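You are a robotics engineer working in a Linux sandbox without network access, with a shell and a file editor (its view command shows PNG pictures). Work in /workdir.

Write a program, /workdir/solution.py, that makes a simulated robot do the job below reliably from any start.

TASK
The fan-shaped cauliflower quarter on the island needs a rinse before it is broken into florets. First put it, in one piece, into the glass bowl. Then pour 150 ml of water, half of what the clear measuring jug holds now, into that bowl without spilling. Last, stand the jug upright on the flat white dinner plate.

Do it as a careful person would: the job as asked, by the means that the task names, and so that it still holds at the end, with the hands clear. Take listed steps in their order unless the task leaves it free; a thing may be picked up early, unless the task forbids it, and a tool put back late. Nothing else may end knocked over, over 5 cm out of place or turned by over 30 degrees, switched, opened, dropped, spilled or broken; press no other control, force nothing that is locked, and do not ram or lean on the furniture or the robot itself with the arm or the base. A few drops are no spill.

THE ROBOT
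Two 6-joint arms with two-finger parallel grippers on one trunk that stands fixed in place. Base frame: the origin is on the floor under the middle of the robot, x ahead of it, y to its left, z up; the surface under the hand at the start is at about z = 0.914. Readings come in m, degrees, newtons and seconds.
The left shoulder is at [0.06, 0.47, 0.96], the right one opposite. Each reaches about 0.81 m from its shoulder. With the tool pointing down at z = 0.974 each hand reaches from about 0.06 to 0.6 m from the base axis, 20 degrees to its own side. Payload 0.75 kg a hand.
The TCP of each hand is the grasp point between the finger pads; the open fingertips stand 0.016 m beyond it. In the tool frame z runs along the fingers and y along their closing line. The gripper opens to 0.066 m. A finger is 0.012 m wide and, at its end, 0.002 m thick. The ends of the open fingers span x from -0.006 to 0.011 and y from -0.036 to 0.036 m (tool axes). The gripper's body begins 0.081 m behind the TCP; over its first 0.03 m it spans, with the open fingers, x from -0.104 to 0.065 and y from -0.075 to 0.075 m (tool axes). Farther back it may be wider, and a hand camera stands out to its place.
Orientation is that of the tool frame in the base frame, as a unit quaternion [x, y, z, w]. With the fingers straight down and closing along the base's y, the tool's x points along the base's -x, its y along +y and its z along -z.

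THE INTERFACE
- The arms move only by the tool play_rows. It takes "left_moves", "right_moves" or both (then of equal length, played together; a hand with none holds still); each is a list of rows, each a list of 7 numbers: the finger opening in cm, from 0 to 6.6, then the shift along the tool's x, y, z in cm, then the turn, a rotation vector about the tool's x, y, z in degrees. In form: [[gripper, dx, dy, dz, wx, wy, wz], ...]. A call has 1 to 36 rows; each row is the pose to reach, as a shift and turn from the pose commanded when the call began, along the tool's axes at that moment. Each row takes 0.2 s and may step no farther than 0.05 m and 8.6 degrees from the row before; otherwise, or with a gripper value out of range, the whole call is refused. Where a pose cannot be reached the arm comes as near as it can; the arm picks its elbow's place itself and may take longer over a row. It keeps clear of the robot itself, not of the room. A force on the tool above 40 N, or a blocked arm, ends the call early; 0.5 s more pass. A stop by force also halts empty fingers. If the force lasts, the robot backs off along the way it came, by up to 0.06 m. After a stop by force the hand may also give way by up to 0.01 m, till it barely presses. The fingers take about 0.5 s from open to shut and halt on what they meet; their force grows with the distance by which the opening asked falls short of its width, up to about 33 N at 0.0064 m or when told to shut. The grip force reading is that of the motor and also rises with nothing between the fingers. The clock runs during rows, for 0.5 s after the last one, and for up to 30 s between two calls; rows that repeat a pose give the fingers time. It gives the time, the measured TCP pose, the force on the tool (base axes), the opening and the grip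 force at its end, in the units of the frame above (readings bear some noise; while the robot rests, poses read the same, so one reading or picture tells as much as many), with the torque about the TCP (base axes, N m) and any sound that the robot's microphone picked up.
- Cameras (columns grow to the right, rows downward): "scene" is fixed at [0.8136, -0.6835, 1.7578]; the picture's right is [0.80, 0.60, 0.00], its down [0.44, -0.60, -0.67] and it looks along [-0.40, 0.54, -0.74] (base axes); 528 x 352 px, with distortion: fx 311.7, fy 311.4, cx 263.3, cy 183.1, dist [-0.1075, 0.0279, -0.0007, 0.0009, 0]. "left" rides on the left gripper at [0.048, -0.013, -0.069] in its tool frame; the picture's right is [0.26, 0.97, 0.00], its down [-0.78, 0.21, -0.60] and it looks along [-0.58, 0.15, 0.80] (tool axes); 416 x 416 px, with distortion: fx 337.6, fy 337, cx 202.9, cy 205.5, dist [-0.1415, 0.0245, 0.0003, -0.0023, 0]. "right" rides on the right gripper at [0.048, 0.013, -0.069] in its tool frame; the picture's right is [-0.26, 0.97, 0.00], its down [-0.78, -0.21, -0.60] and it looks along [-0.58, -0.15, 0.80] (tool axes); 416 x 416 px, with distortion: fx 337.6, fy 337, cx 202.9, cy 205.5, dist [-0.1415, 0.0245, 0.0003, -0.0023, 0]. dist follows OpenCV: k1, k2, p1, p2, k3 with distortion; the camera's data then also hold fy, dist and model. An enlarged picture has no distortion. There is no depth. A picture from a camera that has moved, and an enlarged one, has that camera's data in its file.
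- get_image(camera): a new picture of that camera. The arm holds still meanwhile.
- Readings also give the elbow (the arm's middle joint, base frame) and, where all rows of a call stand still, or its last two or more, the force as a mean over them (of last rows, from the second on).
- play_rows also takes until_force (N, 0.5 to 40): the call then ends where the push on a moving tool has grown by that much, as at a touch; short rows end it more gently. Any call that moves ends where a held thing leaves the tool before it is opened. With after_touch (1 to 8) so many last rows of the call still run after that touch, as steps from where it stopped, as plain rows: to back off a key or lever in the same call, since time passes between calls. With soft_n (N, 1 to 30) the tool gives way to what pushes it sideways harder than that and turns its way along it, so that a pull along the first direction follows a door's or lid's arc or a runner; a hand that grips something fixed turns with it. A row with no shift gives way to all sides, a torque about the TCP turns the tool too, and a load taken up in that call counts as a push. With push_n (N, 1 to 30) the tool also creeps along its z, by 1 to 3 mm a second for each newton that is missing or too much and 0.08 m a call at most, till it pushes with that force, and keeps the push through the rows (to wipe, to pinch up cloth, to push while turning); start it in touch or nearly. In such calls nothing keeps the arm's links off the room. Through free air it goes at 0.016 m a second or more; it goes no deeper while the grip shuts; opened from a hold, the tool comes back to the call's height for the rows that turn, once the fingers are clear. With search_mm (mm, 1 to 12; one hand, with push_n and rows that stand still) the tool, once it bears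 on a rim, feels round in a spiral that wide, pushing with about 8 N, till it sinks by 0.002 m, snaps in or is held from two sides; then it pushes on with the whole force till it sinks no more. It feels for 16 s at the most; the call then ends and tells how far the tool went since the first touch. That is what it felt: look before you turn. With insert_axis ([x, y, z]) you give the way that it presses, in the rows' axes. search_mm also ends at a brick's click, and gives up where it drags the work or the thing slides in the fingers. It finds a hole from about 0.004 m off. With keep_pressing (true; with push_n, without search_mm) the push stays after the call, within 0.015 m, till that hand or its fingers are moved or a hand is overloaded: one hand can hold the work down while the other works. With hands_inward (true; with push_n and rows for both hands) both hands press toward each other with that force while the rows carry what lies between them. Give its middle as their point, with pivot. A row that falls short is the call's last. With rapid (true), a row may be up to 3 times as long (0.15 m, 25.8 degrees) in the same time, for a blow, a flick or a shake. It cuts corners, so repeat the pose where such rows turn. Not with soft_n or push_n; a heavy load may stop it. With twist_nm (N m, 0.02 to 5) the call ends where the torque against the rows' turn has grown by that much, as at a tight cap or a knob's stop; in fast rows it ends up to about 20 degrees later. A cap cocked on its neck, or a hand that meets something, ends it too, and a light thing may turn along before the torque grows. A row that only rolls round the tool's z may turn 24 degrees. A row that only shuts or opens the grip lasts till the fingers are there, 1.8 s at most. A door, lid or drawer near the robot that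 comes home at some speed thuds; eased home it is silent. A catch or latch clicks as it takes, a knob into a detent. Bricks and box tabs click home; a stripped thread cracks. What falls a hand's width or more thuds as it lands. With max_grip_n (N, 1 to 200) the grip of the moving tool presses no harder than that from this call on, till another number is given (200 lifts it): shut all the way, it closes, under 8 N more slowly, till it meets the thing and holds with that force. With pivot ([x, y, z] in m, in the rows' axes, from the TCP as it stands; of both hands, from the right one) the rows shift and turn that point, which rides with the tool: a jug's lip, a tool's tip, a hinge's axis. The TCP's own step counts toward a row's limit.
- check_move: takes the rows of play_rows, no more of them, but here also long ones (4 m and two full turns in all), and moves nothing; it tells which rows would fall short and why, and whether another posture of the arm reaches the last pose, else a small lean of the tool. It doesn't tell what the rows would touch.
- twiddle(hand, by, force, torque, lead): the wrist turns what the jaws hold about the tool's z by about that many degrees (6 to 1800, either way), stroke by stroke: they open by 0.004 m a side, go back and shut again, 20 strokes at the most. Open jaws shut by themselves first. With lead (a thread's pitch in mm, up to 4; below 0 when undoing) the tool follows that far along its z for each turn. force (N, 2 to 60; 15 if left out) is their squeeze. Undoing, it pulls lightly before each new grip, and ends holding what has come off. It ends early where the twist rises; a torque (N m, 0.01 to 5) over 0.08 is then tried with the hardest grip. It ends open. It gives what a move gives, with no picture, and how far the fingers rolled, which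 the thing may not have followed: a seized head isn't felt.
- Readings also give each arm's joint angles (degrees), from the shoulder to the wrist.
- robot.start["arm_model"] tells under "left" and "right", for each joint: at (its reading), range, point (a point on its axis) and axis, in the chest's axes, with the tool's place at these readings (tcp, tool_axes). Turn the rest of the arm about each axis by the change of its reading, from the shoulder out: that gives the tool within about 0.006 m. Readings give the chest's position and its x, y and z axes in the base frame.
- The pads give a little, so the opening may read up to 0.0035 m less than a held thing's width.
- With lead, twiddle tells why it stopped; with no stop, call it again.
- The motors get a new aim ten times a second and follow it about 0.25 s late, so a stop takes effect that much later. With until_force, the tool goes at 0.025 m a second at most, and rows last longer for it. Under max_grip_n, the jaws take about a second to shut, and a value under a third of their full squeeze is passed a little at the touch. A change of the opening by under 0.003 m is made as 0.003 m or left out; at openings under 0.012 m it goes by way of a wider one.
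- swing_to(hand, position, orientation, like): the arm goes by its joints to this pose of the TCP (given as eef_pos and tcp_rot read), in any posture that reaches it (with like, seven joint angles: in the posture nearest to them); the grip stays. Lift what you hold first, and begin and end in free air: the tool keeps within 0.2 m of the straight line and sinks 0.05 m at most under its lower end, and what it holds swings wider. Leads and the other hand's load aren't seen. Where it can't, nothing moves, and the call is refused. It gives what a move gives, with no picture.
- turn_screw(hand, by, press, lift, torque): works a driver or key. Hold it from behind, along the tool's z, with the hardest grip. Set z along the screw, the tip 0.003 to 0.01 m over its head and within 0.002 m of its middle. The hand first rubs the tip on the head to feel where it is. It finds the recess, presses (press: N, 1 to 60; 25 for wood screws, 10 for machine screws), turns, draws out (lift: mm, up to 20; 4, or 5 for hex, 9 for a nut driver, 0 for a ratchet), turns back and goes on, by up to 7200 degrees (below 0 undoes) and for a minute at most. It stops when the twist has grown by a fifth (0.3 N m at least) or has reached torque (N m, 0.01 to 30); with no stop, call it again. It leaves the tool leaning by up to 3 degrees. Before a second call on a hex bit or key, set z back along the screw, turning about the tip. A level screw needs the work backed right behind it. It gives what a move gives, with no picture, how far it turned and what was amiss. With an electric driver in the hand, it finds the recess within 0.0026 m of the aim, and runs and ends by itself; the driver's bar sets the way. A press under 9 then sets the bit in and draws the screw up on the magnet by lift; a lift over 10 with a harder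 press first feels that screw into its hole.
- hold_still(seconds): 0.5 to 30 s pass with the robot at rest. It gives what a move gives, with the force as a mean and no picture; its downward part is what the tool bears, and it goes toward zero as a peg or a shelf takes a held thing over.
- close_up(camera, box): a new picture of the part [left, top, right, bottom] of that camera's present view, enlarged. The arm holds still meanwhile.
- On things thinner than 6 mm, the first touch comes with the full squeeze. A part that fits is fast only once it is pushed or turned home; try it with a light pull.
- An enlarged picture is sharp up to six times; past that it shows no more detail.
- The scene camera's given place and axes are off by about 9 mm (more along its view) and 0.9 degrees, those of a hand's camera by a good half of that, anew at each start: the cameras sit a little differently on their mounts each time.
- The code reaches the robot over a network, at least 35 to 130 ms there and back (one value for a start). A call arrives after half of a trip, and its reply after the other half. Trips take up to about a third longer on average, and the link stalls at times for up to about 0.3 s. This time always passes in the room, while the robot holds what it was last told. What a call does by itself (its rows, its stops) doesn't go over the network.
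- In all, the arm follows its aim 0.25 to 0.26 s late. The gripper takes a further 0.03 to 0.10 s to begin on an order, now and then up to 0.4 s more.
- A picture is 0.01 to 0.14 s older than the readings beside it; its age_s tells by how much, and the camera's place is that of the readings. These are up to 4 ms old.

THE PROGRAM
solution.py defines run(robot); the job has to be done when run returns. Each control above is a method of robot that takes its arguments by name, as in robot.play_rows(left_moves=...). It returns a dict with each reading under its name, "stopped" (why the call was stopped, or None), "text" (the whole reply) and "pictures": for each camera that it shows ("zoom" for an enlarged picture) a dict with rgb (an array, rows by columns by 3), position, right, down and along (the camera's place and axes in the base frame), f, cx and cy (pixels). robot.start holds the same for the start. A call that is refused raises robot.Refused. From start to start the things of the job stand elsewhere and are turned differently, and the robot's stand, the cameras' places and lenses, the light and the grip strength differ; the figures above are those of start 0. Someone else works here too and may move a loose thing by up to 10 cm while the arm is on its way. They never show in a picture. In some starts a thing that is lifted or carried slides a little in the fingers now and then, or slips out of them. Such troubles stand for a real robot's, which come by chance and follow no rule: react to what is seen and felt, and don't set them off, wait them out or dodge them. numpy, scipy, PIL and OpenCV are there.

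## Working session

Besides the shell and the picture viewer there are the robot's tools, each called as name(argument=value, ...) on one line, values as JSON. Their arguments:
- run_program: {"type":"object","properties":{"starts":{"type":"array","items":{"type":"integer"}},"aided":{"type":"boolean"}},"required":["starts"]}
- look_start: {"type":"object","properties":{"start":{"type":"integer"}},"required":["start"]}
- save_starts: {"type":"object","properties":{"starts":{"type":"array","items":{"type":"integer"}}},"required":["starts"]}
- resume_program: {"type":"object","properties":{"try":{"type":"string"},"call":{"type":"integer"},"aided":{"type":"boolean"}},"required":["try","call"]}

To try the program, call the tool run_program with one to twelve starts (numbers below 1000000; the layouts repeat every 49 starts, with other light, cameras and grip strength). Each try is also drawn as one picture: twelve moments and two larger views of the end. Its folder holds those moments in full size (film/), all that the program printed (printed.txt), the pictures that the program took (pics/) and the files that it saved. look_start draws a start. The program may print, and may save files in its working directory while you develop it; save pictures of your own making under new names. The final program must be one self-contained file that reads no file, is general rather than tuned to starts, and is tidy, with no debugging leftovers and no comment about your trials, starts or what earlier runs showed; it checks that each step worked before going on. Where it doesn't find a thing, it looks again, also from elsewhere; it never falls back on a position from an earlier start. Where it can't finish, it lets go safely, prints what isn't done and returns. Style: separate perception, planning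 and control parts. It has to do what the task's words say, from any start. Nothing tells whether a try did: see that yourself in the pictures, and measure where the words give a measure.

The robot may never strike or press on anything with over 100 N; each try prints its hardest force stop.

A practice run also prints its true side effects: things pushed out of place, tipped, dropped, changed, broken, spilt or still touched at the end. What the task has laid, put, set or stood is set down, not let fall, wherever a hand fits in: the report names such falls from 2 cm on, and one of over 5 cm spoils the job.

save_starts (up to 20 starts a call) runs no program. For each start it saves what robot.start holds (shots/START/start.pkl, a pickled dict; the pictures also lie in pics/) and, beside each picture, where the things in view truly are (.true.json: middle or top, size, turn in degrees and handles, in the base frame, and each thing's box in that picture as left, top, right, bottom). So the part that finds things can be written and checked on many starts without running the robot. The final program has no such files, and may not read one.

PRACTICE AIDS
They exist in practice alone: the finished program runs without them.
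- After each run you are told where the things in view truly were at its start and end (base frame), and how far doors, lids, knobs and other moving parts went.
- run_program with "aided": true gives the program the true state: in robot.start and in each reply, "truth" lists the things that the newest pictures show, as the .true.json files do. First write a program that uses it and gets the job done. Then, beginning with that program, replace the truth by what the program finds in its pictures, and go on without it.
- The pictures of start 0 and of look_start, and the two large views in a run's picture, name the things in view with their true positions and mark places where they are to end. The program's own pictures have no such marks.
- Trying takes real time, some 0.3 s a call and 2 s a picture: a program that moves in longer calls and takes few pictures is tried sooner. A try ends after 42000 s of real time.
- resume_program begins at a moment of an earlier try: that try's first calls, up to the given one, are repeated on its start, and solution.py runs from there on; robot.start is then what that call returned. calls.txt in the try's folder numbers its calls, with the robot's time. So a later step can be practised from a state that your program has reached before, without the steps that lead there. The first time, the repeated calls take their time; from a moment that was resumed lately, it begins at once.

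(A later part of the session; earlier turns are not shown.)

```bash
cd /workdir; cat src/j_job.py; cat dev/dbg.py dev/mkd.sh
```

```text
# ----------------------------------------------------------------------------
# Control: the job
# ----------------------------------------------------------------------------


class Job:
    """A part of the task, done in steps; after a setback, what is held goes back and the step begins anew."""

    TRIES = 12

    def __init__(self, space):
        self.space = space
        self.hand = None
        self.setbacks = collections.Counter()

    def complete(self):
        for left in reversed(range(self.TRIES)):
            try:
                if self.done():
                    return True
                if left:
                    self.step()
            except Setback as setback:
                print(f"Setback: {setback}.")
                if not self.recover():
                    break
        return False

    def recover(self):
        """Bring both hands home, empty; False if what is held could not be put down."""
        hand = self.hand
        if hand is not None:
            self.setbacks[self.method()] += 1
            for _ in range(3):
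                if hand.loaded and self.holding():
                    with contextlib.suppress(Setback):
                        way, hand.track = hand.track[::-1], hand.track[:1]
                        hand.follow(way, step=0.012, rest=3)
                        hand.unload()
                    hand.track = way[::-1][:1 + int(np.argmin([gap(T, hand.pose)[0] for T in way[::-1]]))]
            if hand.loaded and self.holding():
                return False
            with contextlib.suppress(Setback):
                self.let_go()
        self.hand = None
        for hand in self.space.hands.values():
            with contextlib.suppress(Setback):
                hand.fingers(Hand.WIDE, 2)
                self.space.park(hand)
        return True

    def withdraw(self, opening, away):
        """Open the working hand this far, take it to a pose clear of the thing, and bring both hands home."""
        hand = self.hand
        hand.fingers(opening, 5)
        hand.unload()
        hand.follow([away], step=0.01)
        hand.fingers(Hand.WIDE, 2)
        self.hand = None
        for free in (hand, self.space.other(hand)):
            self.space.park(free)


class QuarterJob(Job):
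    """Putting the quarter into the bowl in one piece."""

    RELEASE_HEIGHT = 0.007

    def done(self):
        space = self.space
        bowl = space.locate(Bowl)
        centre = bowl[:3, 3] + Z * 0.055
        inside = paleness(space.cameras.view("scene", centre, 0.17), centre, 0.04) > 0.6
        if inside:
            space.things.pop(Quarter, None)
        return inside

    def method(self):
        return self.hand

    def holding(self):
        return self.hand.width > Pinch.WIDTHS[0] - 0.008

    def let_go(self):
        self.withdraw(Hand.WIDE, backed(self.hand.goal, 0.08))

    def step(self):
        Q = self.space.locate(Quarter)
        if Quarter.propped(Q):
            self.move_into_bowl(Q)
        else:
            self.prop_up(Q)

    def choose_hand(self, Q, method):
        """The hand, its pose on the quarter and its posture that suit the method best."""
        options = []
        for hand, (price, tool) in itertools.product(self.space.hands.values(), method.tools()):
            path = [Q @ tool @ pose(place=look) for look in method.LOOKS] + [Q @ tool]
            cost, posture = tool_cost(hand.arm, path, without(self.space.things, Quarter))
            if method is Pinch and np.isfinite(cost):
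                cost += way_into_bowl(hand.arm, posture, Q, tool, self.space.things)[0]
            options.append((cost + price + 0.5 * self.setbacks[hand], hand, tool, posture))
        cost, *choice = min(options, key=lambda option: option[0])
        if not np.isfinite(cost):
            raise Setback("no hand can get at the quarter's narrow end")
        return choice

    def approach(self, hand, Q, tool, posture, looks):
        """Bring the open hand up to the quarter in stages, with a new look at each; gives the quarter's pose."""
        space = self.space
        space.travel(hand, Q @ tool @ pose(place=looks[0]), posture)
        self.hand = hand
        for stage, look in enumerate(looks):
            hand.reach(Q @ tool @ pose(place=look), tolerance=0.005)
            view, before = space.cameras.view(hand.side), Q
            if stage == 0:
                score, Q = fit_around(view, Quarter.outline, spins(Q, (0, -10, 10)), 0.04, lean=4.0)
            else:
                score, Q = nudge(view.halved(), Quarter.outline, Q, tool[:3, 3], 0.012)
            if score < space.ENOUGH or stage and gap(Q @ tool, before @ tool)[0] > 0.018:
                raise Setback("the quarter is not where it was")
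            if stage == 0:
                space.register(Quarter, Q)
            if not np.isfinite(hand.arm.strain([Q @ tool], hand.joints)[0]):
                raise Setback("the quarter is out of reach")
        return Q

    def prop_up(self, Q):
        hand, tool, posture = self.choose_hand(Q, Cradle)
        Q = self.approach(hand, Q, tool, posture, Cradle.LOOKS)
        path, away = Cradle.path(Q)
        hand.opening = Cradle.OPENING
        hand.reach(backed(path[0], 0.012))
        hand.follow(path, step=0.006, rest=2)
        hand.trim(tolerance=0.004)
        self.space.things[Quarter] = Quarter.resting(Q @ pose(Quarter.PROPPED, Cradle.ROLLS_BY))
        self.withdraw(Cradle.OPENING, away)

    def pinch(self, hand, Q, tool, posture):
        Q = self.approach(hand, Q, tool, posture, Pinch.LOOKS)
        hand.opening = Pinch.OPENING
        hand.follow([backed(Q @ tool, 0.003)], step=0.006, rest=0)
        hand.reach(Q @ tool)
        hand.shut(2.0)
        if not Pinch.WIDTHS[0] < hand.width < Pinch.WIDTHS[1]:
            raise Setback("the fingers did not meet the quarter's narrow end")
        hand.shut(Pinch.FORCE, 5)
        return Q

    def move_into_bowl(self, Q):
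        space = self.space
        hand, tool, posture = self.choose_hand(Q, Pinch)
        ends = [Q @ tool, in_bowl(Q, space.things[Bowl], 0.12) @ tool]
        space.watch(hand, space.things[Bowl][:3, 3] + Z * 0.1, hand.arm.balls(ends))
        Q = self.pinch(hand, Q, tool, posture)
        held = inverse(Q) @ hand.goal
        space.recheck(Bowl)
        cost, way = way_into_bowl(hand.arm, hand.joints, Q, held, space.things)
        if not np.isfinite(cost):
            raise Setback("there is no way from the quarter to the bowl")
        hand.load(0.0)
        hand.follow([way[1] @ held], step=0.004, rest=0)
        hand.follow([way[2] @ held], step=0.008)
        hand.trim(1)
        hand.follow([way[3] @ held], step=0.015, turn=4)
        hand.trim()
        for above in (0.03, self.RELEASE_HEIGHT):
            self.lower(held, above)
        del space.things[Quarter]
        self.let_go()

    def lower(self, held, above):
        """Centre the held quarter over the bowl, then lower it to this height above its resting place."""
        space, hand = self.space, self.hand
        for _ in range(3):
            if not self.holding():
                raise Setback("the quarter slipped out")
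            Q = space.relate(Quarter, hand.pose @ inverse(held), Bowl, ("hand", "scene", 1)).pose
            shift = (in_bowl(Q, space.things[Bowl], above) - Q)[:3, 3]
            hand.reach(shifted(hand.pose, shift * (1, 1, 0)), 0.008)
            if np.linalg.norm(shift[:2]) < 0.02:
                return hand.reach(shifted(hand.goal, Z * shift[2]), 0.006)
        raise Setback("the quarter does not come over the bowl")


class JugJob(Job):
    """Pouring the portion into the bowl and standing the jug on the plate.

    For a held jug at J the hand reads J @ held.
    """

    def __init__(self, space):
        super().__init__(space)
        self.grips = list(Grip.every([hand.arm for hand in space.hands.values()]))
        self.dosing = None
        self.poured = False
        self.last_rest = self.grip = self.held = None

    def done(self):
        if not self.poured:
            return False
        jug, plate = (self.space.locate(kind) for kind in (Jug, Plate))
        return level_distance(jug[:3, 3], plate[:3, 3]) < Plate.FLOOR_RADIUS - Jug.FOOT + 0.01

    def method(self):
        return self.grip

    def holding(self):
        return self.hand.width > 0.003

    def let_go(self):
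        self.withdraw(self.grip.opening, self.grip.away(self.hand.goal, 0.075))

    def tools(self, jugs):
        return [J @ self.held for J in jugs]

    def shift(self, by):
        self.space.shift(by * (1, 1, 0))
        self.last_rest = shifted(self.last_rest, by * (1, 1, 0))

    def plan(self, grip=None, now=None, tool=None):
        """The next Carry; if given, in this grip, from this posture and with the tool lying so on the jug."""
        space = self.space
        grips = [Grip(g.arm, tool, g.carries) if g is grip and tool is not None else g for g in self.grips]
        prices = [g.price + 0.7 * self.setbacks[g] for g in self.grips]
        routes = JugRoutes(grips, prices, space.things, space.table, self.last_rest, space.cameras.scene[:3, 3])
        chain = routes.chain(not self.poured, grip and self.grips.index(grip), now)
        if chain is None:
            raise Setback("no way was found to move the jug")
        return chain[0]

    def plan_onward(self):
        self.space.things[Jug] = self.hand.goal @ inverse(self.held)
        return self.plan(self.grip, self.hand.joints, self.held)

    def step(self):
        space = self.space
        for kind in (Bowl, Plate, Jug):
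            self.last_rest = space.locate(kind)
        self.take(self.plan())
        if not self.grip.carries:
            return self.turn(self.plan_onward())
        self.lift()
        for _ in range(3):
            space.recheck(Plate if self.poured else Bowl)
            carry = self.plan_onward()
            if carry.side is None:
                self.carry(carry.path[1:-1])
                return self.set_down(carry.path[-1])
            self.carry(carry.path[1:])
            self.pour(carry.side)
        raise Setback("the arm cannot tilt the jug over the bowl")

    def inspect(self, hand, carry):
        """Look at the jug with the hand that is to take it; gives its pose as that hand has to take it.

        The jug is known to stand upright, so its seeming lean and turn are the error of the wrist's readings.
        """
        space = self.space
        known = space.things[Jug]
        space.stand_off(hand, apply(known, (0.045, 0, 0.08)), 0.27, like=carry.posture)
        view = space.cameras.view(hand.side)
        score, seen = fit_around(view, space.outline(Jug), spins(known, (0, -4, 4)), 0.05, spin=0.7)
        if score < space.ENOUGH + 0.1:
            raise Setback("the jug is not where it was")
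        J, place = turned(seen, rotvec(known @ inverse(seen)), hand.pose[:3, 3]), carry.grip.tool[:3, 3]
        space.register(Jug, J)
        return shifted(seen, apply(J, place) - apply(seen, place))

    def close_in(self, J):
        """Look at the jug at about J from just before the hold; gives the tool's pose in the hold."""
        space, hand, grip = self.space, self.hand, self.grip
        for distance in (0.075, 0.06):
            hand.reach(grip.away(J @ grip.tool, distance), tolerance=0.004)
            view = space.cameras.view(hand.side).halved()
            score, seen = nudge(view, space.outline(Jug), J, grip.tool[:3, 3], 0.025)
            if score > space.ENOUGH + 0.03:
                return seen @ grip.tool
        if grip.carries:
            raise Setback("the jug's handle is not to be seen")
        return J @ grip.tool

    def width_at(self, tool):
        """Shut the fingers with the tool at this pose; gives their opening."""
        hand = self.hand
        hand.fingers(self.grip.opening, 3)
        hand.reach(tool, 0.008)
        hand.shut(200.0 if self.grip.carries else 15.0)
        return hand.width

    def feel_for_handle(self, tool):
        """Feel where the handle leaves the fingers' pads; gives the pose that holds it in their middle."""
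        hand, grip, feeling = self.hand, self.grip, Feeling()
        low = shifted(tool, -Z * Grip.FEELING_DROP)
        hand.reach(grip.away(low, 0.035))
        for _ in range(4):
            probe = feeling.most_telling()
            width = self.width_at(grip.away(low, -probe))
            if not 0.003 < width < 0.014:
                raise Setback("the fingers missed the handle")
            feeling.note(probe, width)
            depth, doubt = feeling.estimate()
            if doubt < 0.003:
                break
        hand.fingers(grip.opening, 3)
        hand.follow([grip.away(low, -depth)], step=0.008, rest=0)
        return grip.away(tool, -depth)

    def take(self, carry):
        space, grip = self.space, carry.grip
        hand = space.hands[grip.arm.side]
        space.park(space.other(hand))
        J = self.inspect(hand, carry)
        self.last_rest = space.things[Jug]
        ready = grip.away(J @ grip.tool, 0.085)
        space.travel(hand, ready, hand.arm.way([ready], self.plan(grip, carry.posture).posture)[0])
        self.hand, self.grip = hand, grip
        tool = self.close_in(J)
        hand.opening = grip.opening
        if grip.carries:
            tool = self.feel_for_handle(tool)
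        else:
            hand.reach(grip.away(tool, 0.035))
        if not (0.0085 if grip.carries else 0.002) < self.width_at(tool) < 0.015:
            raise Setback("the fingers do not hold the jug well")
        self.shift((tool - self.last_rest @ grip.tool)[:3, 3])
        self.held = inverse(self.last_rest) @ tool

    def turn(self, carry):
        self.hand.follow(self.tools(shifted(J, Z * 0.003) for J in carry.path), step=0.008, turn=3, rest=2)
        self.space.things[Jug] = carry.path[-1]
        self.let_go()

    def lift(self):
        self.held = inverse(Grip.DROOP) @ self.held
        self.hand.load(Hand.JUG_TRAIL)
        self.hand.follow(self.tools([shifted(self.last_rest, Z * 0.065)]), step=0.007)
        self.hand.trim()

    def carry(self, path):
        self.hand.follow(self.tools(path[:1]), step=0.012, rest=0)
        self.hand.follow(self.tools(path), step=0.014, turn=4, rest=2)
        self.hand.trim()

    def look(self, reference):
        """A Sighting of the held jug beside the reference thing."""
        if not self.holding():
            raise Setback("the jug slipped out")
        return self.space.relate(Jug, self.hand.pose @ inverse(self.held), reference, ("scene", 0, 1))

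    def adjust(self, seen, point, sag_limit):
        """Make the readings agree with where this point of the jug is seen, and with its sag if that is beyond the limit.

        The jug's size in the picture and the arm's readings both tell its height, about equally well.
        """
        tool, hold = self.hand.pose, self.held[:3, 3]
        ray = Jug.middle(seen.pose) - seen.view.eye
        J = shifted(seen.pose, 0.6 * ray * (tool[2, 3] - apply(seen.pose, hold)[2]) / ray[2])
        sag = rotvec(self.held @ inverse(tool) @ J)[1]
        if abs(sag) > sag_limit:
            self.held = shifted(turned(self.held, -sag * Y, hold), Z * (tool[2, 3] - apply(J, hold)[2]))
        self.shift(apply(tool @ inverse(self.held), point) - apply(J, point))
        return abs(sag) > sag_limit

    def measure(self):
        """The millilitres in the held jug, and its Sighting, from two looks that agree."""
        space, levels = self.space, []
        for _ in range(5):
            space.link.call("hold_still", seconds=1)
            seen = self.look(Bowl)
            score, level = water_level(seen.view, seen.pose, 0.009, space.level + (0.005 if self.dosing else 0.015))
            if score > space.SURE:
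                levels.append(level)
                if len(levels) > 1 and abs(levels[-1] - levels[-2]) < 0.001:
                    space.level = np.mean(levels[-2:])
                    return Jug.volume(space.level), seen
        raise Setback("the water's level is not to be seen")

    def pour(self, side):
        """Pour in helpings until the portion is out, or until the jug has to be brought to another side."""
        for helping in range(9):
            left, seen = self.measure()
            self.dosing = self.dosing or Dosing(left)
            if self.adjust(seen, Jug.LIP, 8.0 if helping else 0.0):
                self.dosing.start_over()
            tilt = self.dosing.next_tilt(left)
            self.poured = tilt is None
            side = None if self.poured else self.best_side(side, tilt)
            if side is None:
                return self.space.park(self.space.other(self.hand))
            self.tilt(side, tilt)
        raise Setback("the water does not come out")

    def best_side(self, side, tilt):
        """The side, near the given one, from which the jug as it is held pours most easily; None if it does not."""
        space, grip = self.space, Grip(self.grip.arm, self.held, True)
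        here, things = self.hand.goal @ inverse(self.held), without(space.things, Jug)

        def cost(other):
            jugs = pouring(grip.arm, things[Bowl], other, np.linspace(0, tilt + 2, 13))
            way_there = grip.cost(through([here, jugs[0]], 0.01, 3), things, self.hand.joints)[0]
            tilting = grip.cost_to_pour(jugs, things, space.cameras.scene[:3, 3], self.hand.joints)
            return 0.06 * abs(other - side) + 0.1 * way_there + tilting

        best = min(side + np.arange(-15, 16, 5), key=cost)
        return best if np.isfinite(cost(best)) else None

    def tilt(self, side, tilt):
        """Tilt the jug over the bowl, let it run out and right it again."""
        space, hand = self.space, self.hand

        def tools(angles):
            return self.tools(pouring(hand.arm, space.things[Bowl], side, angles))

        hand.follow(tools([0]), step=0.01, turn=3, rest=0)
        upright = len(hand.track)
        hand.follow(tools(np.arange(3, 49, 3)))
        hand.trim()
        if gap(hand.pose, hand.goal)[0] > 0.015:
            raise Setback("the jug does not come over the bowl")
        hand.follow(tools(np.linspace(48, tilt, 20)), rest=4)
        space.link.call("hold_still", seconds=4)
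        hand.follow(tools([*np.arange(tilt, 0, -3), 0]), rest=4)
        del hand.track[upright:]
        hand.trim(1)

    def set_down(self, J):
        space, hand = self.space, self.hand
        hand.reach(shifted(J, Z * 0.05) @ self.held, 0.008)
        if J[2, 3] > TABLE + Plate.FLOOR / 2:
            space.things[Jug] = J
            self.adjust(self.look(Plate), np.zeros(3), 0.0)
            J = standing(space.things[Plate][:3, 3], yaw_of(J), J[2, 3])
            hand.reach(shifted(J, Z * 0.05) @ self.held, 0.008)
        hand.follow(self.tools([J]), step=0.005, rest=0)
        hand.unload()
        hand.follow(self.tools([shifted(J, -Z * 0.004) @ Grip.DROOP]), step=0.004, turn=1, rest=3)
        space.things[Jug] = Jug.resting(J)
        self.let_go()


def run(robot):
    space = Workspace(robot)
    try:
        space.survey()
    except Setback as setback:
        return print(f"Nothing is done: {setback}.")
    if not QuarterJob(space).complete():
        return print("Not done: the quarter is not in the bowl, no water is poured and the jug is not on the plate.")
    jug = JugJob(space)
    if not jug.complete():
        print("Not done: " + ("" if jug.poured else "the portion is not poured and ") + "the jug is not on the plate.")


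# ======== debug hooks (dev only) ========
import time as _time, traceback as _tb, pickle as _pk
_S = {'n': 0, 'truth': None, 'space': None, 'k': 0}
_log = open('log.txt', 'w')
def L(*a, show=False):
    s = ' '.join(str(x) for x in a); _log.write(f"[{_S['n']}] {s}\n"); _log.flush()
    if show: print(f"[{_S['n']}]", s)
def mm(v): return (np.asarray(v) * 1000).round().astype(int).tolist()
def tr(name):
    for t in _S['truth'] or []:
        if name in t['name']: return (t['centre'], t['yaw'], t['tilt'], t['foot_top_z'][0])
def desc(T): return f"{T[:3,3].round(3).tolist()} yaw {yaw_of(T):.0f} tilt {tilt_of(T):.1f}"
def _wrap(cls, name):
    def deco(f):
        old = getattr(cls, name)
        setattr(cls, name, lambda self, *a, **k: f(old, self, *a, **k))
    return deco
@_wrap(Link, 'call')
def _(old, self, control, **a):
    r = old(self, control, **a); _S['n'] += 1
    if r.get('truth'): _S['truth'] = r['truth']
    if r.get('stopped'): L('STOP', r['stopped'][:200]); print(_S['n'], r['stopped'][11:70])
    return r
@_wrap(Cameras, 'view')
def _(old, self, camera, *a):
    v = old(self, camera, *a); v.tag = f"{_S['n']:03d}{camera[0]}"
    _pk.dump(dict(pose=v.pose, focal=v.focal, centre=v.centre, lens=v.lens, doubt=v.doubt, png=cv2.imencode('.png', v.rgb)[1], hidden=np.packbits(v.hidden), truth=_S['truth'], extra={k: (h.pose, h.width, h.joints) for k, h in self.hands.items()}), open(f'v{v.tag}.pkl', 'wb'))
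    return v
def _dump(view, shape, T, score):
    if not hasattr(view, 'im') or view.im.shape != view.rgb.shape:
        view.im = view.rgb[:, :, ::-1].copy(); view.im[view.hidden, 0] = 120; view.row = 0
    for c in outline_of(shape, view, T):
        for u, v in np.round(c.seen(view, T)[0]).astype(int):
            if 0 <= u < view.im.shape[1] and 0 <= v < view.im.shape[0]: view.im[v:v + 2, u:u + 2] = (0, 0, 255)
    view.row += 1; cv2.putText(view.im, f'{score:.2f}', (3, 14 + 14 * view.row), 0, .45, (0, 255, 0), 1)
    cv2.imwrite(f'o{view.tag}.jpg', view.im)
_depth = [0]
def _fitter(name, shape_of):
    old = globals()[name]
    def f(view, *a, **k):
        _depth[0] += 1
        try: r = old(view, *a, **k)
        finally: _depth[0] -= 1
        if not _depth[0] and hasattr(view, 'tag'):
            g = a[0] if name == 'fit_quarter' else a[1]; g = g[0] if isinstance(g, list) else g
            shape = shape_of(a); _dump(view, shape, r[1], r[0]); L('  fit', view.tag, getattr(shape, '__qualname__', '').split('.')[0], f'{r[0]:.2f}', desc(r[1]), 'd', mm((r[1] - g)[:3, 3]), rotvec(r[1] @ inverse(g)).round(1).tolist())
            _pk.dump((name, g, r), open(f'f{view.tag}_{view.row}.pkl', 'wb'))
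        return r
    globals()[name] = f
for _n in ('fit_near', 'fit_around', 'fit_jug', 'nudge'): _fitter(_n, lambda a: a[0])
_fitter('fit_quarter', lambda a: Quarter.outline)
_wl = water_level
def water_level(view, T, *a):
    r = _wl(view, T, *a); _dump(view, Jug.shore(r[1]), pose((inverse(upright_turn(T)) @ T)[:3, :3], apply(T, Z * r[1])), r[0]); L('  level', view.tag, f'{r[0]:.2f} {r[1]*1000:.1f} mm {Jug.volume(r[1]):.0f} ml'); return r
_pl = paleness
def paleness(*a):
    r = _pl(*a); L('  pale', round(r, 2)); return r
def _step(cls, name, show=False):
    @_wrap(cls, name)
    def _(old, self, *a, **k):
        L(name, '...'); _S['space'] = self if isinstance(self, Workspace) else self.space
        if name != 'let_go': _S['trace'] = {'prop_up': 'quarter', 'set_down': 'jug'}.get(name)
        try: r = old(self, *a, **k)
        except Setback as e: L(name, 'SETBACK', str(e)[:120], show=False); raise
        sp = self if isinstance(self, Workspace) else self.space; h = sp.holder or getattr(self, 'hand', None)
        L(name, 'ok', f"t={sp.link.readings['time']:.0f}", '' if h is None else f"w={h.width} g={h.reading('grip_force')} err={mm((h.pose - h.goal)[:3, 3])} F={np.linalg.norm(h.reading('contact_force')):.0f} q={h.joints.round().tolist()}", r if isinstance(r, (float, bool, np.bool_)) else '', tr('quarter' if cls is QuarterJob else 'jug'), show=show)
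        return r
for _n in ('step', 'done', 'prop_up', 'pinch', 'lower', 'move_into_bowl', 'recover'): _step(QuarterJob, _n)
for _n in ('step', 'done', 'take', 'turn', 'lift', 'carry', 'close_in', 'tilt', 'set_down', 'let_go', 'recover'): _step(JugJob, _n)
_step(Workspace, 'survey')
@_wrap(JugJob, 'plan')
def _(old, self, *a):
    c = old(self, *a); L('plan', c.grip.arm.side, 'handle' if c.grip.carries else 'rim', c.side, desc(c.path[-1]), 'h', round(c.path[1][2, 3] - TABLE, 2)); return c
@_wrap(Dosing, 'next_tilt')
def _(old, self, left):
    t = self.tilt; r = old(self, left); L(f'left {left:.0f} goal {self.goal:.0f} next {r and round(r,1)}', show=True); return r
@_wrap(Link, 'call')
def _(old, self, control, **a):
    r = old(self, control, **a)
    if control == 'hold_still' and a['seconds'] > 3: L('  still', tr('jug'))
    elif control == 'play_rows' and _S.get('trace'):
        h = _S['space'].hands['left' if 'left_moves' in a else 'right']; L('   >', tr(_S['trace']), 'err', mm((h.pose - h.goal)[:3, 3]))
    return r
@_wrap(QuarterJob, 'choose_hand')
def _(old, self, Q, m):
    r = old(self, Q, m); L('choose', m.__name__, r[0].side, round(gap(r[1], getattr(m, 'STRAIGHT', r[1]))[1])); return r
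@_wrap(JugJob, 'adjust')
def _(old, self, seen, point, limit):
    sp = self.space; exp = self.hand.pose @ inverse(self.held); s0 = sp.cameras.scene_shift.copy(); r = old(self, seen, point, limit); J = self.hand.pose @ inverse(self.held); ref = Bowl if np.any(point) else Plate
    e = ''
    if _S['truth']:
        t, b = tr('jug'), tr('bowl' if ref is Bowl else 'plate')
        e = f"err {mm(apply(J, (.012, 0, .072)) - sp.things[ref][:3, 3] * (1, 1, 0) - t[0] + np.multiply(b[0], (1, 1, 0)))} z seen/fk {mm([apply(T, (.012, 0, .072))[2] - t[0][2] for T in (seen.pose, exp)])} yaw {wrap(yaw_of(seen.pose) - t[1]):.0f} tilt {tilt_of(seen.pose):.1f}/{t[2]}"
    L('  REL', seen.view.tag, f"{seen.score:.2f} {e} chg {rotvec(inverse(exp) @ seen.pose).round(1).tolist()} shift {mm(sp.cameras.scene_shift - s0)[:2]} w {self.hand.width}")
    return r
@_wrap(Feeling, 'note')
def _(old, self, d, w):
    old(self, d, w); L('  feel', mm(d), w, mm(self.estimate()))
@_wrap(JugJob, 'width_at')
def _(old, self, tool):
    r = old(self, tool); L('  width', r, tr('jug')); return r
_data = open('data.pkl', 'wb')
@_wrap(Hand, 'check')
def _(old, self, reply):
    _pk.dump(dict(n=_S['n'], side=self.side, aim=self.aim, goal=self.goal, pose=self.pose, q=self.joints, f=self.reading('contact_force'), m=self.reading('wrist_torque'), w=self.width, g=self.reading('grip_force'), held=_S['space'].holder is self, stop=reply['stopped'], text=reply['text'], trail=self.trail, truth=_S['truth']), _data); _data.flush()
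    return old(self, reply)
_run = run
def run(robot):
    _S['truth'] = robot.start.get('truth')
    try: _run(robot)
    except Exception: L(_tb.format_exc()); L(_tb.format_exc().strip().split('\n')[-1][:150], show=True)
@_wrap(JugJob, 'inspect')
def _(old, self, hand, carry):
    r = old(self, hand, carry); t = tr('jug')
    if t: L('  inspect err', mm((self.space.things[Jug][:3, 3] - t[0] + .012 * heading(t[1]))[:2]), round(wrap(yaw_of(self.space.things[Jug]) - t[1])), 'from', mm(apply(inverse(r @ carry.grip.tool), hand.pose[:3, 3])), round(gap(r @ carry.grip.tool, hand.pose)[1]), t)
    return r
#!/bin/bash
cd /workdir; LC_ALL=C; cat $(ls src/*.py | LC_ALL=C sort) dev/dbg.py $1 > solution.py; python3 -c "import ast;exec(open('solution.py').read().split('# ======== debug')[0])"
```

View /workdir/view/a.png

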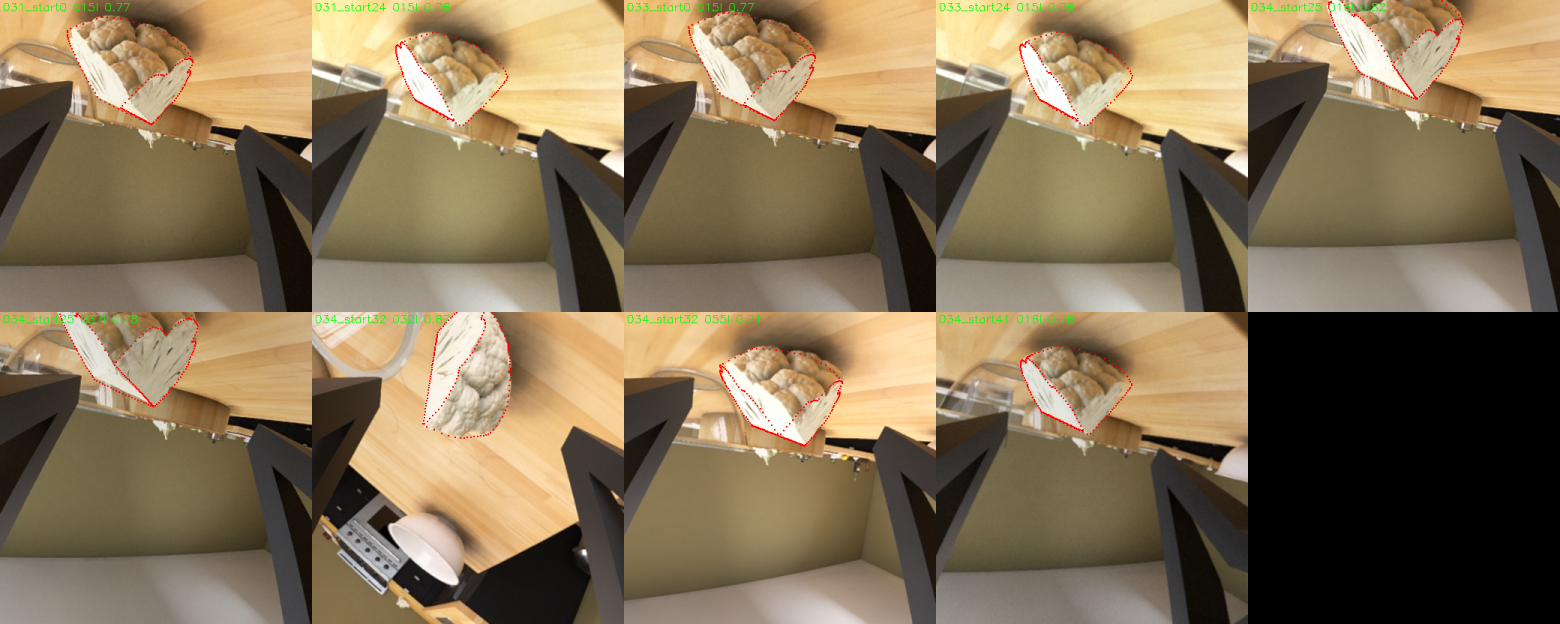

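```bash
cd /workdir; cat dev/lib.py dev/t_first.py dev/ed.py dev/lg.sh; dev/lg.sh 034_start14 0 70 | cut -c1-200
```

```text
import glob, json, pickle, sys
for f in sorted(glob.glob('/workdir/src/[a-y]*.py')): exec(compile(open(f).read(),f,'exec'))
np.set_printoptions(suppress=True,linewidth=170,precision=3)
def load(f):
    p=json.load(open(f[:-4]+'.json')); p={k:(np.array(v) if isinstance(v,list) else v) for k,v in p.items()}; p['rgb']=cv2.imread(f)[:,:,::-1].copy(); return p
def shot(s): return pickle.load(open(f'/workdir/shots/{s}/start.pkl','rb'))
def truth(s): 
    T=json.load(open(f'/workdir/shots/{s%49}/pics/000_scene.true.json'))['things']
    return {k:t for t in T for k in('quarter','bowl','jug','plate') if k in t['name'] and 'white' not in t['name']}
def draw(view,shape,T,im=None,col=(0,0,255),k=1):
    if im is None: im=cv2.resize(view.rgb[:,:,::-1],None,fx=k,fy=k,interpolation=cv2.INTER_CUBIC)
    for c in outline_of(shape,view,T):
        for p in c.seen(view,T)[0]:
            u,v=np.round((p+.5)*k-.5).astype(int)
            if 0<=u<im.shape[1] and 0<=v<im.shape[0]: im[v:v+2,u:u+2]=col
    return im
def sheet(ims,cols,out='view/a.png',k=1):
    H=max(i.shape[0] for i in ims); W=max(i.shape[1] for i in ims); t=[]
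    for i in ims:
        c=np.zeros((H,W,3),np.uint8); c[:i.shape[0],:i.shape[1]]=i; t.append(c)
    while len(t)%cols: t.append(t[0]*0)
    im=np.vstack([np.hstack(t[i:i+cols]) for i in range(0,len(t),cols)])
    cv2.imwrite(out,cv2.resize(im,None,fx=k,fy=k,interpolation=cv2.INTER_AREA))
def label(im,s): cv2.putText(im,str(s),(3,14),0,.5,(0,255,0),1); return im
def vload(f, hide=True):
    d=pickle.load(open(f,'rb')); rgb=cv2.imdecode(d['png'],1)
    v=View(dict(right=d['pose'][:3,0],down=d['pose'][:3,1],along=d['pose'][:3,2],position=d['pose'][:3,3],f=d['focal'][0],fy=d['focal'][1],cx=d['centre'][0],cy=d['centre'][1],dist=d['lens'],rgb=rgb),d['doubt'])
    if hide: v.hidden=np.unpackbits(d['hidden'])[:v.hidden.size].reshape(v.hidden.shape).astype(bool)
    v.truth=d['truth']; v.extra=d.get('extra'); return v
def data(run):
    f=open(f'/workdir/runs/{run}/data.pkl','rb'); D=[]
    while 1:
        try: D.append(pickle.load(f))
        except EOFError: return D
def jac(arm,q):
    Ts=arm.tool_poses(np.vstack([q,q+np.eye(6)*.01]))
    return np.array([np.r_[(T-Ts[0])[:3,3],np.radians(rotvec(T@inverse(Ts[0])))] for T in Ts[1:]]).T/np.radians(.01)
exec(open('dev/lib.py').read())
import re,os,time
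def cases():
    for run in sorted(glob.glob('runs/03[1-9]_*')+glob.glob('runs/0[4-9]*')):
        if not os.path.exists(run+'/log.txt'): continue
        log=open(run+'/log.txt').read()
        for m in list(re.finditer(r'choose (\w+).*?fit (\d+[lr]) Quarter',log,re.S))[:3]:
            t=m.group(2); name,g,r=pickle.load(open(f'{run}/f{t}_1.pkl','rb'))
            yield run[5:],t,m.group(1),vload(f'{run}/v{t}.pkl'),g,r
def new(v,g):
    return fit_around(v.halved(),Quarter.outline,spins(g,(0,-4,4)),0.05,lean=1.0,spin=2.0)
if __name__=='__main__':
    ims=[]
    for run,t,k,v,g,r in cases():
        t0=time.time(); s,T=new(v,g); d=gap(T,r[1])
        print(run,t,k[0],f'{r[0]:.2f}>{agreement(v,Quarter.outline,T):.2f} ({s:.2f}) {d[0]*1000:.0f}mm {d[1]:.0f}d', end=' | ')
        if d[0]>.007: ims.append(label(draw(v,Quarter.outline,T),f'{run} {t} {s:.2f}'))
    if ims: sheet(ims[:15],5,k=.75)
def sub(p, old, new, n=1):
    p='/workdir/src/'+p if '/' not in p else p
    s=open(p).read(); assert old in s, (p, old[:60]); open(p,'w').write(s.replace(old,new,n))
def block(p, start, end, new):
    p='/workdir/src/'+p if '/' not in p else p
    s=open(p).read(); a=s.index(start); b=len(s) if end is None else s.index(end,a+len(start)); open(p,'w').write(s[:a]+new+s[b:])
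#!/bin/bash
# lg.sh run_start from_call [to_call]
awk -v a=$2 -v b=${3:-9999} '/^\[/{n=substr($1,2)+0; if(n>=a&&n<=b && $0!~/\.\.\.$/ && $0!~/Traceback/) print}' /workdir/runs/$1/log.txt | sed 's/, /,/g; s/  */ /g' | cut -c1-190
[2] fit 002s Bowl 0.79 [0.655,0.137,0.909] yaw 1 tilt 0.5 d [0,-3,-5] [-0.4,0.1,0.9]
[4] fit 004s Plate 0.86 [0.512,-0.337,0.914] yaw -0 tilt 0.3 d [-3,3,0] [-0.3,0.0,-0.0]
[6] fit 006s Quarter 0.55 [0.589,0.326,0.96] yaw 0 tilt 1.2 d [-11,2,8] [-1.0,0.6,0.2]
[8] fit 008s Jug 0.66 [0.484,-0.082,0.899] yaw -86 tilt 0.5 d [4,-12,-15] [0.2,-0.5,-86.4]
[9] fit 009s Block 0.91 [0.9,-0.217,0.916] yaw -0 tilt 0.2 d [-5,3,2] [0.0,-0.2,-0.0]
[9] survey ok t=0 ([0.474,-0.071,0.986],-87.0,0,0.914)
[10] fit 010s Bowl 0.79 [0.655,0.137,0.909] yaw 1 tilt 0.4 d [0,0,-5] [-0.4,0.1,1.0]
[11] pale 0.42
[11] done ok t=0 False ([0.606,0.331,0.976],-90.0,0,0.959)
[12] fit 012s Quarter 0.55 [0.588,0.326,0.962] yaw 0 tilt 1.2 d [-1,1,10] [-0.1,-0.1,-0.1]
[12] choose Cradle left 0
[14] > ([0.606,0.331,0.976],-90.0,0,0.959) err [1,0,-2]
[15] fit 015l Quarter 0.60 [0.589,0.34,0.95] yaw 0 tilt 4.3 d [1,14,-2] [5.4,-1.1,0.3]
[16] fit 016s Quarter 0.68 [0.597,0.322,0.951] yaw 0 tilt 1.6 d [8,-4,-1] [-0.3,0.3,0.2]
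[17] > ([0.606,0.331,0.976],-90.0,0,0.959) err [-2,0,-2]
[18] fit 018l Quarter 0.74 [0.592,0.336,0.949] yaw -1 tilt 3.1 d [3,-4,-1] [-1.9,-1.4,-1.6]
[19] > ([0.606,0.33,0.976],-90.0,1,0.959) err [-1,0,-2]
[20] > ([0.607,0.33,0.976],-90.0,1,0.958) err [1,0,-1]
[21] > ([0.627,0.278,0.967],-98.0,53,0.92) err [-1,0,-2]
[22] > ([0.627,0.278,0.967],-98.0,53,0.92) err [-1,0,-1]
[23] > ([0.627,0.278,0.967],-98.0,53,0.92) err [1,2,-1]
[24] > ([0.627,0.278,0.967],-98.0,53,0.92) err [1,2,0]
[25] > ([0.627,0.278,0.967],-98.0,53,0.92) err [2,1,1]
[26] prop_up ok t=33 ([0.627,0.278,0.967],-98.0,53,0.92)
[26] step ok t=33 ([0.627,0.278,0.967],-98.0,53,0.92)
[27] fit 027s Bowl 0.79 [0.647,0.155,0.909] yaw 1 tilt 0.5 d [0,0,-5] [-0.4,0.1,1.0]
[28] pale 0.42
[28] done ok t=33 False ([0.627,0.278,0.967],-98.0,53,0.92)
[29] fit 029s Quarter 0.65 [0.59,0.308,0.979] yaw 13 tilt 52.2 d [-14,10,18] [-3.3,1.2,6.8]
[29] choose Pinch left 32
[32] fit 032l Quarter 0.49 [0.611,0.294,0.957] yaw 9 tilt 54.3 d [21,-14,-4] [2.6,-1.0,-4.3]
[33] fit 033s Quarter 0.62 [0.605,0.301,0.957] yaw 12 tilt 51.9 d [15,-7,-4] [-0.4,0.2,-0.1]
[35] fit 035l Quarter 0.54 [0.608,0.296,0.957] yaw 9 tilt 54.6 d [-3,2,0] [0.1,0.6,0.2]
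[37] fit 037l Quarter 0.41 [0.608,0.298,0.957] yaw 9 tilt 54.7 d [-1,1,0] [0.1,-0.1,0.1]
[41] pinch ok t=51 w=0.0306 g=9.4 err=[2,0,1] F=4 q=[10.0,13.0,94.0,32.0,27.0,3.0] ([0.627,0.278,0.966],-99.0,54,0.919)
[42] fit 042s Bowl 0.78 [0.653,0.148,0.909] yaw 1 tilt 0.5 d [0,0,-5] [-0.5,0.1,1.0]
[51] fit 051s Bowl 0.65 [0.653,0.148,0.908] yaw 0 tilt 0.4 d [1,0,-6] [-0.4,0.3,0.4]
[52] fit 052s Bowl 0.65 [0.654,0.148,0.908] yaw 0 tilt 0.4 d [0,0,-6] [-0.4,0.3,0.3]
[53] fit 053s Quarter 0.43 [0.61,0.116,1.067] yaw 32 tilt 49.7 d [-30,-47,-23] [0.5,-9.3,13.7]
[58] fit 058s Bowl 0.62 [0.653,0.149,0.91] yaw 0 tilt 0.3 d [-1,1,-4] [-0.3,0.0,0.2]
[59] fit 059s Bowl 0.63 [0.653,0.149,0.91] yaw 0 tilt 0.3 d [0,0,-4] [-0.3,0.1,0.2]
[60] fit 060s Quarter 0.17 [0.663,0.194,1.113] yaw 20 tilt 49.9 d [-8,-9,23] [-0.6,-7.8,1.5]
[60] lower SETBACK the quarter is not to be seen in the hand
[60] move_into_bowl SETBACK the quarter is not to be seen in the hand
[60] step SETBACK the quarter is not to be seen in the hand
```

```bash
cd /workdir; for r in runs/03[134]_*; do echo "== $r"; awk '/pinch ok/{p=1} /move_into_bowl (ok|SET)/{print; p=0} p' $r/log.txt | grep -v '\.\.\.$' | grep -E 'Quarter|lower|pinch ok|move_into' | sed 's/, /,/g; s/  */ /g' | cut -c1-175 | head -7; done
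```

```text
== runs/031_start0
[43] pinch ok t=55 w=0.0312 g=8.2 err=[-3,2,1] F=6 q=[3.0,24.0,69.0,35.0,80.0,-2.0] ([0.574,0.278,0.967],-103.0,54,0.92)
[55] fit 055r Quarter 0.53 [0.47,0.124,1.09] yaw 10 tilt 55.6 d [-4,-8,-1] [3.5,0.2,-2.2]
[61] lower ok t=112 w=0.0312 g=8.5 err=[0,-1,1] F=20 q=[26.0,11.0,81.0,27.0,63.0,28.0] ([0.493,0.122,1.004],-104.0,56,0.955)
[64] fit 064r Quarter 0.52 [0.473,0.135,1.001] yaw 10 tilt 56.1 d [-7,-9,-1] [3.1,2.8,-2.1]
[67] lower ok t=117 w=0.0312 g=8.6 err=[0,1,-1] F=4 q=[26.0,12.0,85.0,28.0,59.0,25.0] ([0.495,0.124,0.978],-104.0,57,0.929)
[72] move_into_bowl ok t=126 ([0.496,0.125,0.973],-104.0,56,0.924)
== runs/031_start22
[42] pinch ok t=54 w=0.0307 g=8.3 err=[1,-1,0] F=12 q=[-3.0,20.0,76.0,38.0,75.0,-0.0] ([0.58,0.327,0.966],-97.0,56,0.918)
[54] fit 054s Quarter 0.54 [0.5,0.223,1.08] yaw 16 tilt 56.6 d [1,1,-10] [4.5,5.2,2.1]
[60] lower ok t=94 w=0.0307 g=8.6 err=[0,1,0] F=4 q=[14.0,9.0,84.0,33.0,67.0,16.0] ([0.513,0.206,1.004],-102.0,58,0.955)
[63] fit 063s Quarter 0.50 [0.499,0.221,0.999] yaw 14 tilt 55.3 d [-2,-2,-10] [3.3,4.7,0.7]
[67] lower ok t=100 w=0.0307 g=8.2 err=[0,0,0] F=3 q=[14.0,9.0,88.0,35.0,64.0,13.0] ([0.514,0.206,0.981],-102.0,58,0.932)
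[71] move_into_bowl ok t=107 ([0.523,0.203,0.968],-110.0,65,0.917)
== runs/031_start24
[41] pinch ok t=50 w=0.0306 g=9.1 err=[1,-2,-3] F=9 q=[-7.0,27.0,65.0,36.0,75.0,-9.0] ([0.627,0.377,0.967],-98.0,53,0.92)
[58] fit 058s Quarter 0.58 [0.625,0.236,1.097] yaw 47 tilt 54.7 d [-4,-16,5] [-3.9,4.3,2.1]
[64] lower ok t=152 w=0.0308 g=8.5 err=[-1,-1,0] F=3 q=[18.0,20.0,70.0,2.0,52.0,61.0] ([0.65,0.251,1.004],-70.0,56,0.956)
[67] fit 067s Quarter 0.54 [0.627,0.246,0.998] yaw 45 tilt 54.3 d [-4,-17,4] [-4.8,4.4,0.5]
[69] lower ok t=157 w=0.0308 g=9.0 err=[0,1,0] F=4 q=[18.0,20.0,74.0,2.0,48.0,61.0] ([0.651,0.252,0.982],-70.0,56,0.934)
[73] move_into_bowl ok t=165 ([0.66,0.253,0.969],-75.0,64,0.919)
== runs/031_start47
[45] pinch ok t=56 w=0.0308 g=8.5 err=[0,-1,1] F=12 q=[0.0,30.0,61.0,32.0,62.0,-1.0] ([0.677,0.328,0.967],-98.0,54,0.92)
[65] fit 065s Quarter 0.58 [0.593,0.214,1.081] yaw 41 tilt 58.5 d [-4,-8,-4] [-3.8,6.9,3.1]
[74] lower ok t=161 w=0.0304 g=9.9 err=[1,1,-1] F=19 q=[25.0,16.0,76.0,-8.0,50.0,66.0] ([0.615,0.217,1.002],-79.0,59,0.953)
[77] fit 077s Quarter 0.51 [0.592,0.223,0.998] yaw 43 tilt 61.4 d [-5,-7,-4] [-2.4,9.1,3.7]
[82] lower ok t=167 w=0.0304 g=9.6 err=[0,1,1] F=6 q=[26.0,17.0,78.0,-9.0,46.0,68.0] ([0.619,0.212,0.98],-80.0,60,0.931)
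[86] move_into_bowl ok t=174 ([0.623,0.213,0.97],-76.0,61,0.92)
== runs/033_start0
[43] pinch ok t=56 w=0.0312 g=7.5 err=[-1,-1,-4] F=8 q=[4.0,24.0,70.0,35.0,79.0,-1.0] ([0.574,0.276,0.967],-102.0,53,0.92)
[58] fit 058r Quarter 0.52 [0.473,0.146,1.097] yaw 11 tilt 54.8 d [1,-5,3] [3.9,-3.1,-2.4]
[63] lower ok t=113 w=0.0316 g=8.3 err=[0,-1,0] F=3 q=[28.0,10.0,84.0,26.0,60.0,29.0] ([0.491,0.125,1.004],-96.0,55,0.957)
[66] fit 066r Quarter 0.46 [0.474,0.141,0.997] yaw 10 tilt 53.9 d [-1,-3,1] [2.1,-0.9,-3.1]
[70] lower ok t=119 w=0.0316 g=7.6 err=[0,0,0] F=10 q=[28.0,11.0,86.0,26.0,57.0,28.0] ([0.492,0.121,0.984],-97.0,55,0.937)
[75] move_into_bowl ok t=128 ([0.496,0.127,0.973],-94.0,53,0.926)
== runs/033_start14
[37] move_into_bowl SETBACK the quarter is not where it was
[54] move_into_bowl SETBACK the quarter is not where it was
[71] move_into_bowl SETBACK the quarter is not where it was
[86] move_into_bowl SETBACK the quarter is not where it was
[103] move_into_bowl SETBACK the quarter is not where it was
[120] move_into_bowl SETBACK the quarter is not where it was
[137] move_into_bowl SETBACK the quarter is not where it was
== runs/033_start24
[44] pinch ok t=54 w=0.0306 g=8.9 err=[1,-1,-1] F=9 q=[-8.0,27.0,66.0,37.0,74.0,-9.0] ([0.627,0.377,0.966],-99.0,54,0.919)
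[62] fit 062s Quarter 0.58 [0.626,0.234,1.093] yaw 48 tilt 55.1 d [-2,-18,4] [-4.8,5.1,2.5]
[67] lower ok t=151 w=0.0306 g=8.2 err=[-1,0,0] F=5 q=[18.0,19.0,71.0,2.0,52.0,61.0] ([0.65,0.253,1.003],-69.0,56,0.954)
[70] fit 070s Quarter 0.55 [0.626,0.248,0.996] yaw 47 tilt 54.8 d [-3,-18,0] [-5.0,5.1,1.9]
[75] lower ok t=158 w=0.0306 g=8.3 err=[1,1,1] F=12 q=[18.0,20.0,74.0,2.0,49.0,61.0] ([0.653,0.253,0.985],-69.0,56,0.936)
[79] move_into_bowl ok t=166 ([0.66,0.252,0.97],-69.0,62,0.92)
== runs/033_start47
[42] pinch ok t=54 w=0.0306 g=8.7 err=[2,-1,0] F=11 q=[0.0,31.0,60.0,32.0,63.0,-0.0] ([0.677,0.328,0.967],-99.0,53,0.92)
[63] fit 063s Quarter 0.57 [0.593,0.211,1.083] yaw 40 tilt 57.8 d [-3,-8,-4] [-3.4,6.0,2.4]
[71] lower ok t=168 w=0.0304 g=9.6 err=[0,1,-1] F=11 q=[24.0,15.0,76.0,-5.0,49.0,63.0] ([0.615,0.219,1.005],-80.0,58,0.956)
[74] fit 074s Quarter 0.52 [0.593,0.226,1.001] yaw 39 tilt 56.8 d [-4,-7,-1] [-4.2,5.3,2.3]
[78] lower ok t=174 w=0.0304 g=9.9 err=[-1,0,0] F=8 q=[25.0,16.0,80.0,-6.0,45.0,64.0] ([0.614,0.215,0.98],-80.0,58,0.931)
[82] move_into_bowl ok t=181 ([0.621,0.215,0.968],-86.0,65,0.917)
== runs/034_start14
[41] pinch ok t=51 w=0.0306 g=9.4 err=[2,0,1] F=4 q=[10.0,13.0,94.0,32.0,27.0,3.0] ([0.627,0.278,0.966],-99.0,54,0.919)
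[53] fit 053s Quarter 0.43 [0.61,0.116,1.067] yaw 32 tilt 49.7 d [-30,-47,-23] [0.5,-9.3,13.7]
[60] fit 060s Quarter 0.17 [0.663,0.194,1.113] yaw 20 tilt 49.9 d [-8,-9,23] [-0.6,-7.8,1.5]
[60] lower SETBACK the quarter is not to be seen in the hand
[60] move_into_bowl SETBACK the quarter is not to be seen in the hand
[92] pinch ok t=202 w=0.0302 g=8.9 err=[0,-1,2] F=13 q=[9.0,11.0,100.0,49.0,23.0,-17.0] ([0.62,0.28,0.966],-103.0,55,0.919)
[106] fit 106s Quarter 0.35 [0.595,0.122,1.087] yaw 9 tilt 59.7 d [-53,-30,1] [7.1,-8.5,5.2]
== runs/034_start20
[60] pinch ok t=70 w=0.0308 g=7.7 err=[3,1,1] F=29 q=[14.0,30.0,60.0,32.0,63.0,22.0] ([0.629,0.177,0.966],-98.0,55,0.919)
[78] fit 078r Quarter 0.48 [0.477,0.042,1.081] yaw 12 tilt 52.5 d [12,-5,-12] [4.4,-0.7,-12.0]
[83] lower ok t=153 w=0.0311 g=8.0 err=[1,1,1] F=7 q=[43.0,11.0,81.0,7.0,47.0,65.0] ([0.473,0.037,1.006],-94.0,57,0.958)
[86] fit 086r Quarter 0.50 [0.467,0.048,1.002] yaw 17 tilt 56.9 d [9,-3,-10] [10.4,-1.7,-7.9]
[91] lower ok t=160 w=0.031 g=8.3 err=[0,-1,0] F=6 q=[43.0,13.0,84.0,7.0,42.0,65.0] ([0.477,0.03,0.979],-95.0,56,0.931)
[96] move_into_bowl ok t=169 ([0.48,0.031,0.971],-96.0,58,0.923)
== runs/034_start23
[42] pinch ok t=52 w=0.0304 g=8.1 err=[2,-1,2] F=4 q=[17.0,14.0,84.0,35.0,61.0,16.0] ([0.53,0.175,0.966],-98.0,56,0.918)
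[51] fit 051r Quarter 0.46 [0.459,0.064,1.081] yaw 21 tilt 60.6 d [8,-6,-10] [12.7,0.1,-3.8]
[59] lower ok t=90 w=0.0302 g=8.5 err=[0,-1,2] F=16 q=[38.0,10.0,83.0,18.0,52.0,53.0] ([0.466,0.06,1.003],-94.0,57,0.955)
[62] fit 062r Quarter 0.48 [0.454,0.063,1.002] yaw 21 tilt 58.1 d [1,-10,-8] [8.9,2.1,-3.5]
[66] lower ok t=96 w=0.0302 g=9.2 err=[1,0,-1] F=19 q=[38.0,10.0,88.0,19.0,48.0,50.0] ([0.468,0.068,0.977],-95.0,58,0.929)
[71] move_into_bowl ok t=105 ([0.47,0.066,0.971],-94.0,59,0.922)
== runs/034_start25
== runs/034_start32
[42] move_into_bowl SETBACK the fingers did not meet the quarter's narrow end
[99] pinch ok t=129 w=0.0311 g=9.5 err=[-2,0,1] F=27 q=[-1.0,32.0,56.0,32.0,76.0,23.0] ([0.66,0.338,0.966],-84.0,56,0.918)
[119] fit 119s Quarter 0.43 [0.53,0.224,1.074] yaw 26 tilt 52.2 d [-8,-7,-18] [1.8,-3.5,-2.9]
[125] lower ok t=248 w=0.0308 g=9.3 err=[1,0,1] F=26 q=[13.0,16.0,71.0,28.0,69.0,36.0] ([0.571,0.22,1.02],-94.0,58,0.971)
[128] fit 128s Quarter 0.42 [0.539,0.227,0.991] yaw 25 tilt 50.8 d [-12,-8,-28] [1.3,-5.1,-2.9]
[135] lower ok t=257 w=0.0308 g=9.2 err=[1,1,0] F=24 q=[13.0,16.0,73.0,28.0,67.0,35.0] ([0.576,0.223,1.006],-94.0,58,0.957)
[139] move_into_bowl ok t=263 ([0.562,0.224,0.98],-62.0,36,0.941)
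== runs/034_start41
[44] pinch ok t=56 w=0.0308 g=7.9 err=[-1,0,4] F=18 q=[4.0,32.0,55.0,32.0,80.0,9.0] ([0.628,0.278,0.966],-97.0,55,0.919)
[65] fit 065s Quarter 0.55 [0.536,0.18,1.091] yaw 33 tilt 59.0 d [-6,-2,-2] [2.1,5.4,1.5]
[72] lower ok t=179 w=0.0304 g=9.1 err=[0,1,1] F=23 q=[23.0,16.0,73.0,18.0,61.0,46.0] ([0.566,0.164,1.002],-89.0,59,0.953)
[75] fit 075s Quarter 0.49 [0.542,0.179,1.0] yaw 31 tilt 58.1 d [-6,-1,-2] [1.6,5.0,0.1]
[77] lower ok t=183 w=0.0304 g=9.4 err=[-1,0,0] F=6 q=[24.0,17.0,77.0,19.0,57.0,44.0] ([0.566,0.163,0.978],-89.0,60,0.929)
[81] move_into_bowl ok t=190 ([0.572,0.163,0.969],-94.0,64,0.918)
```

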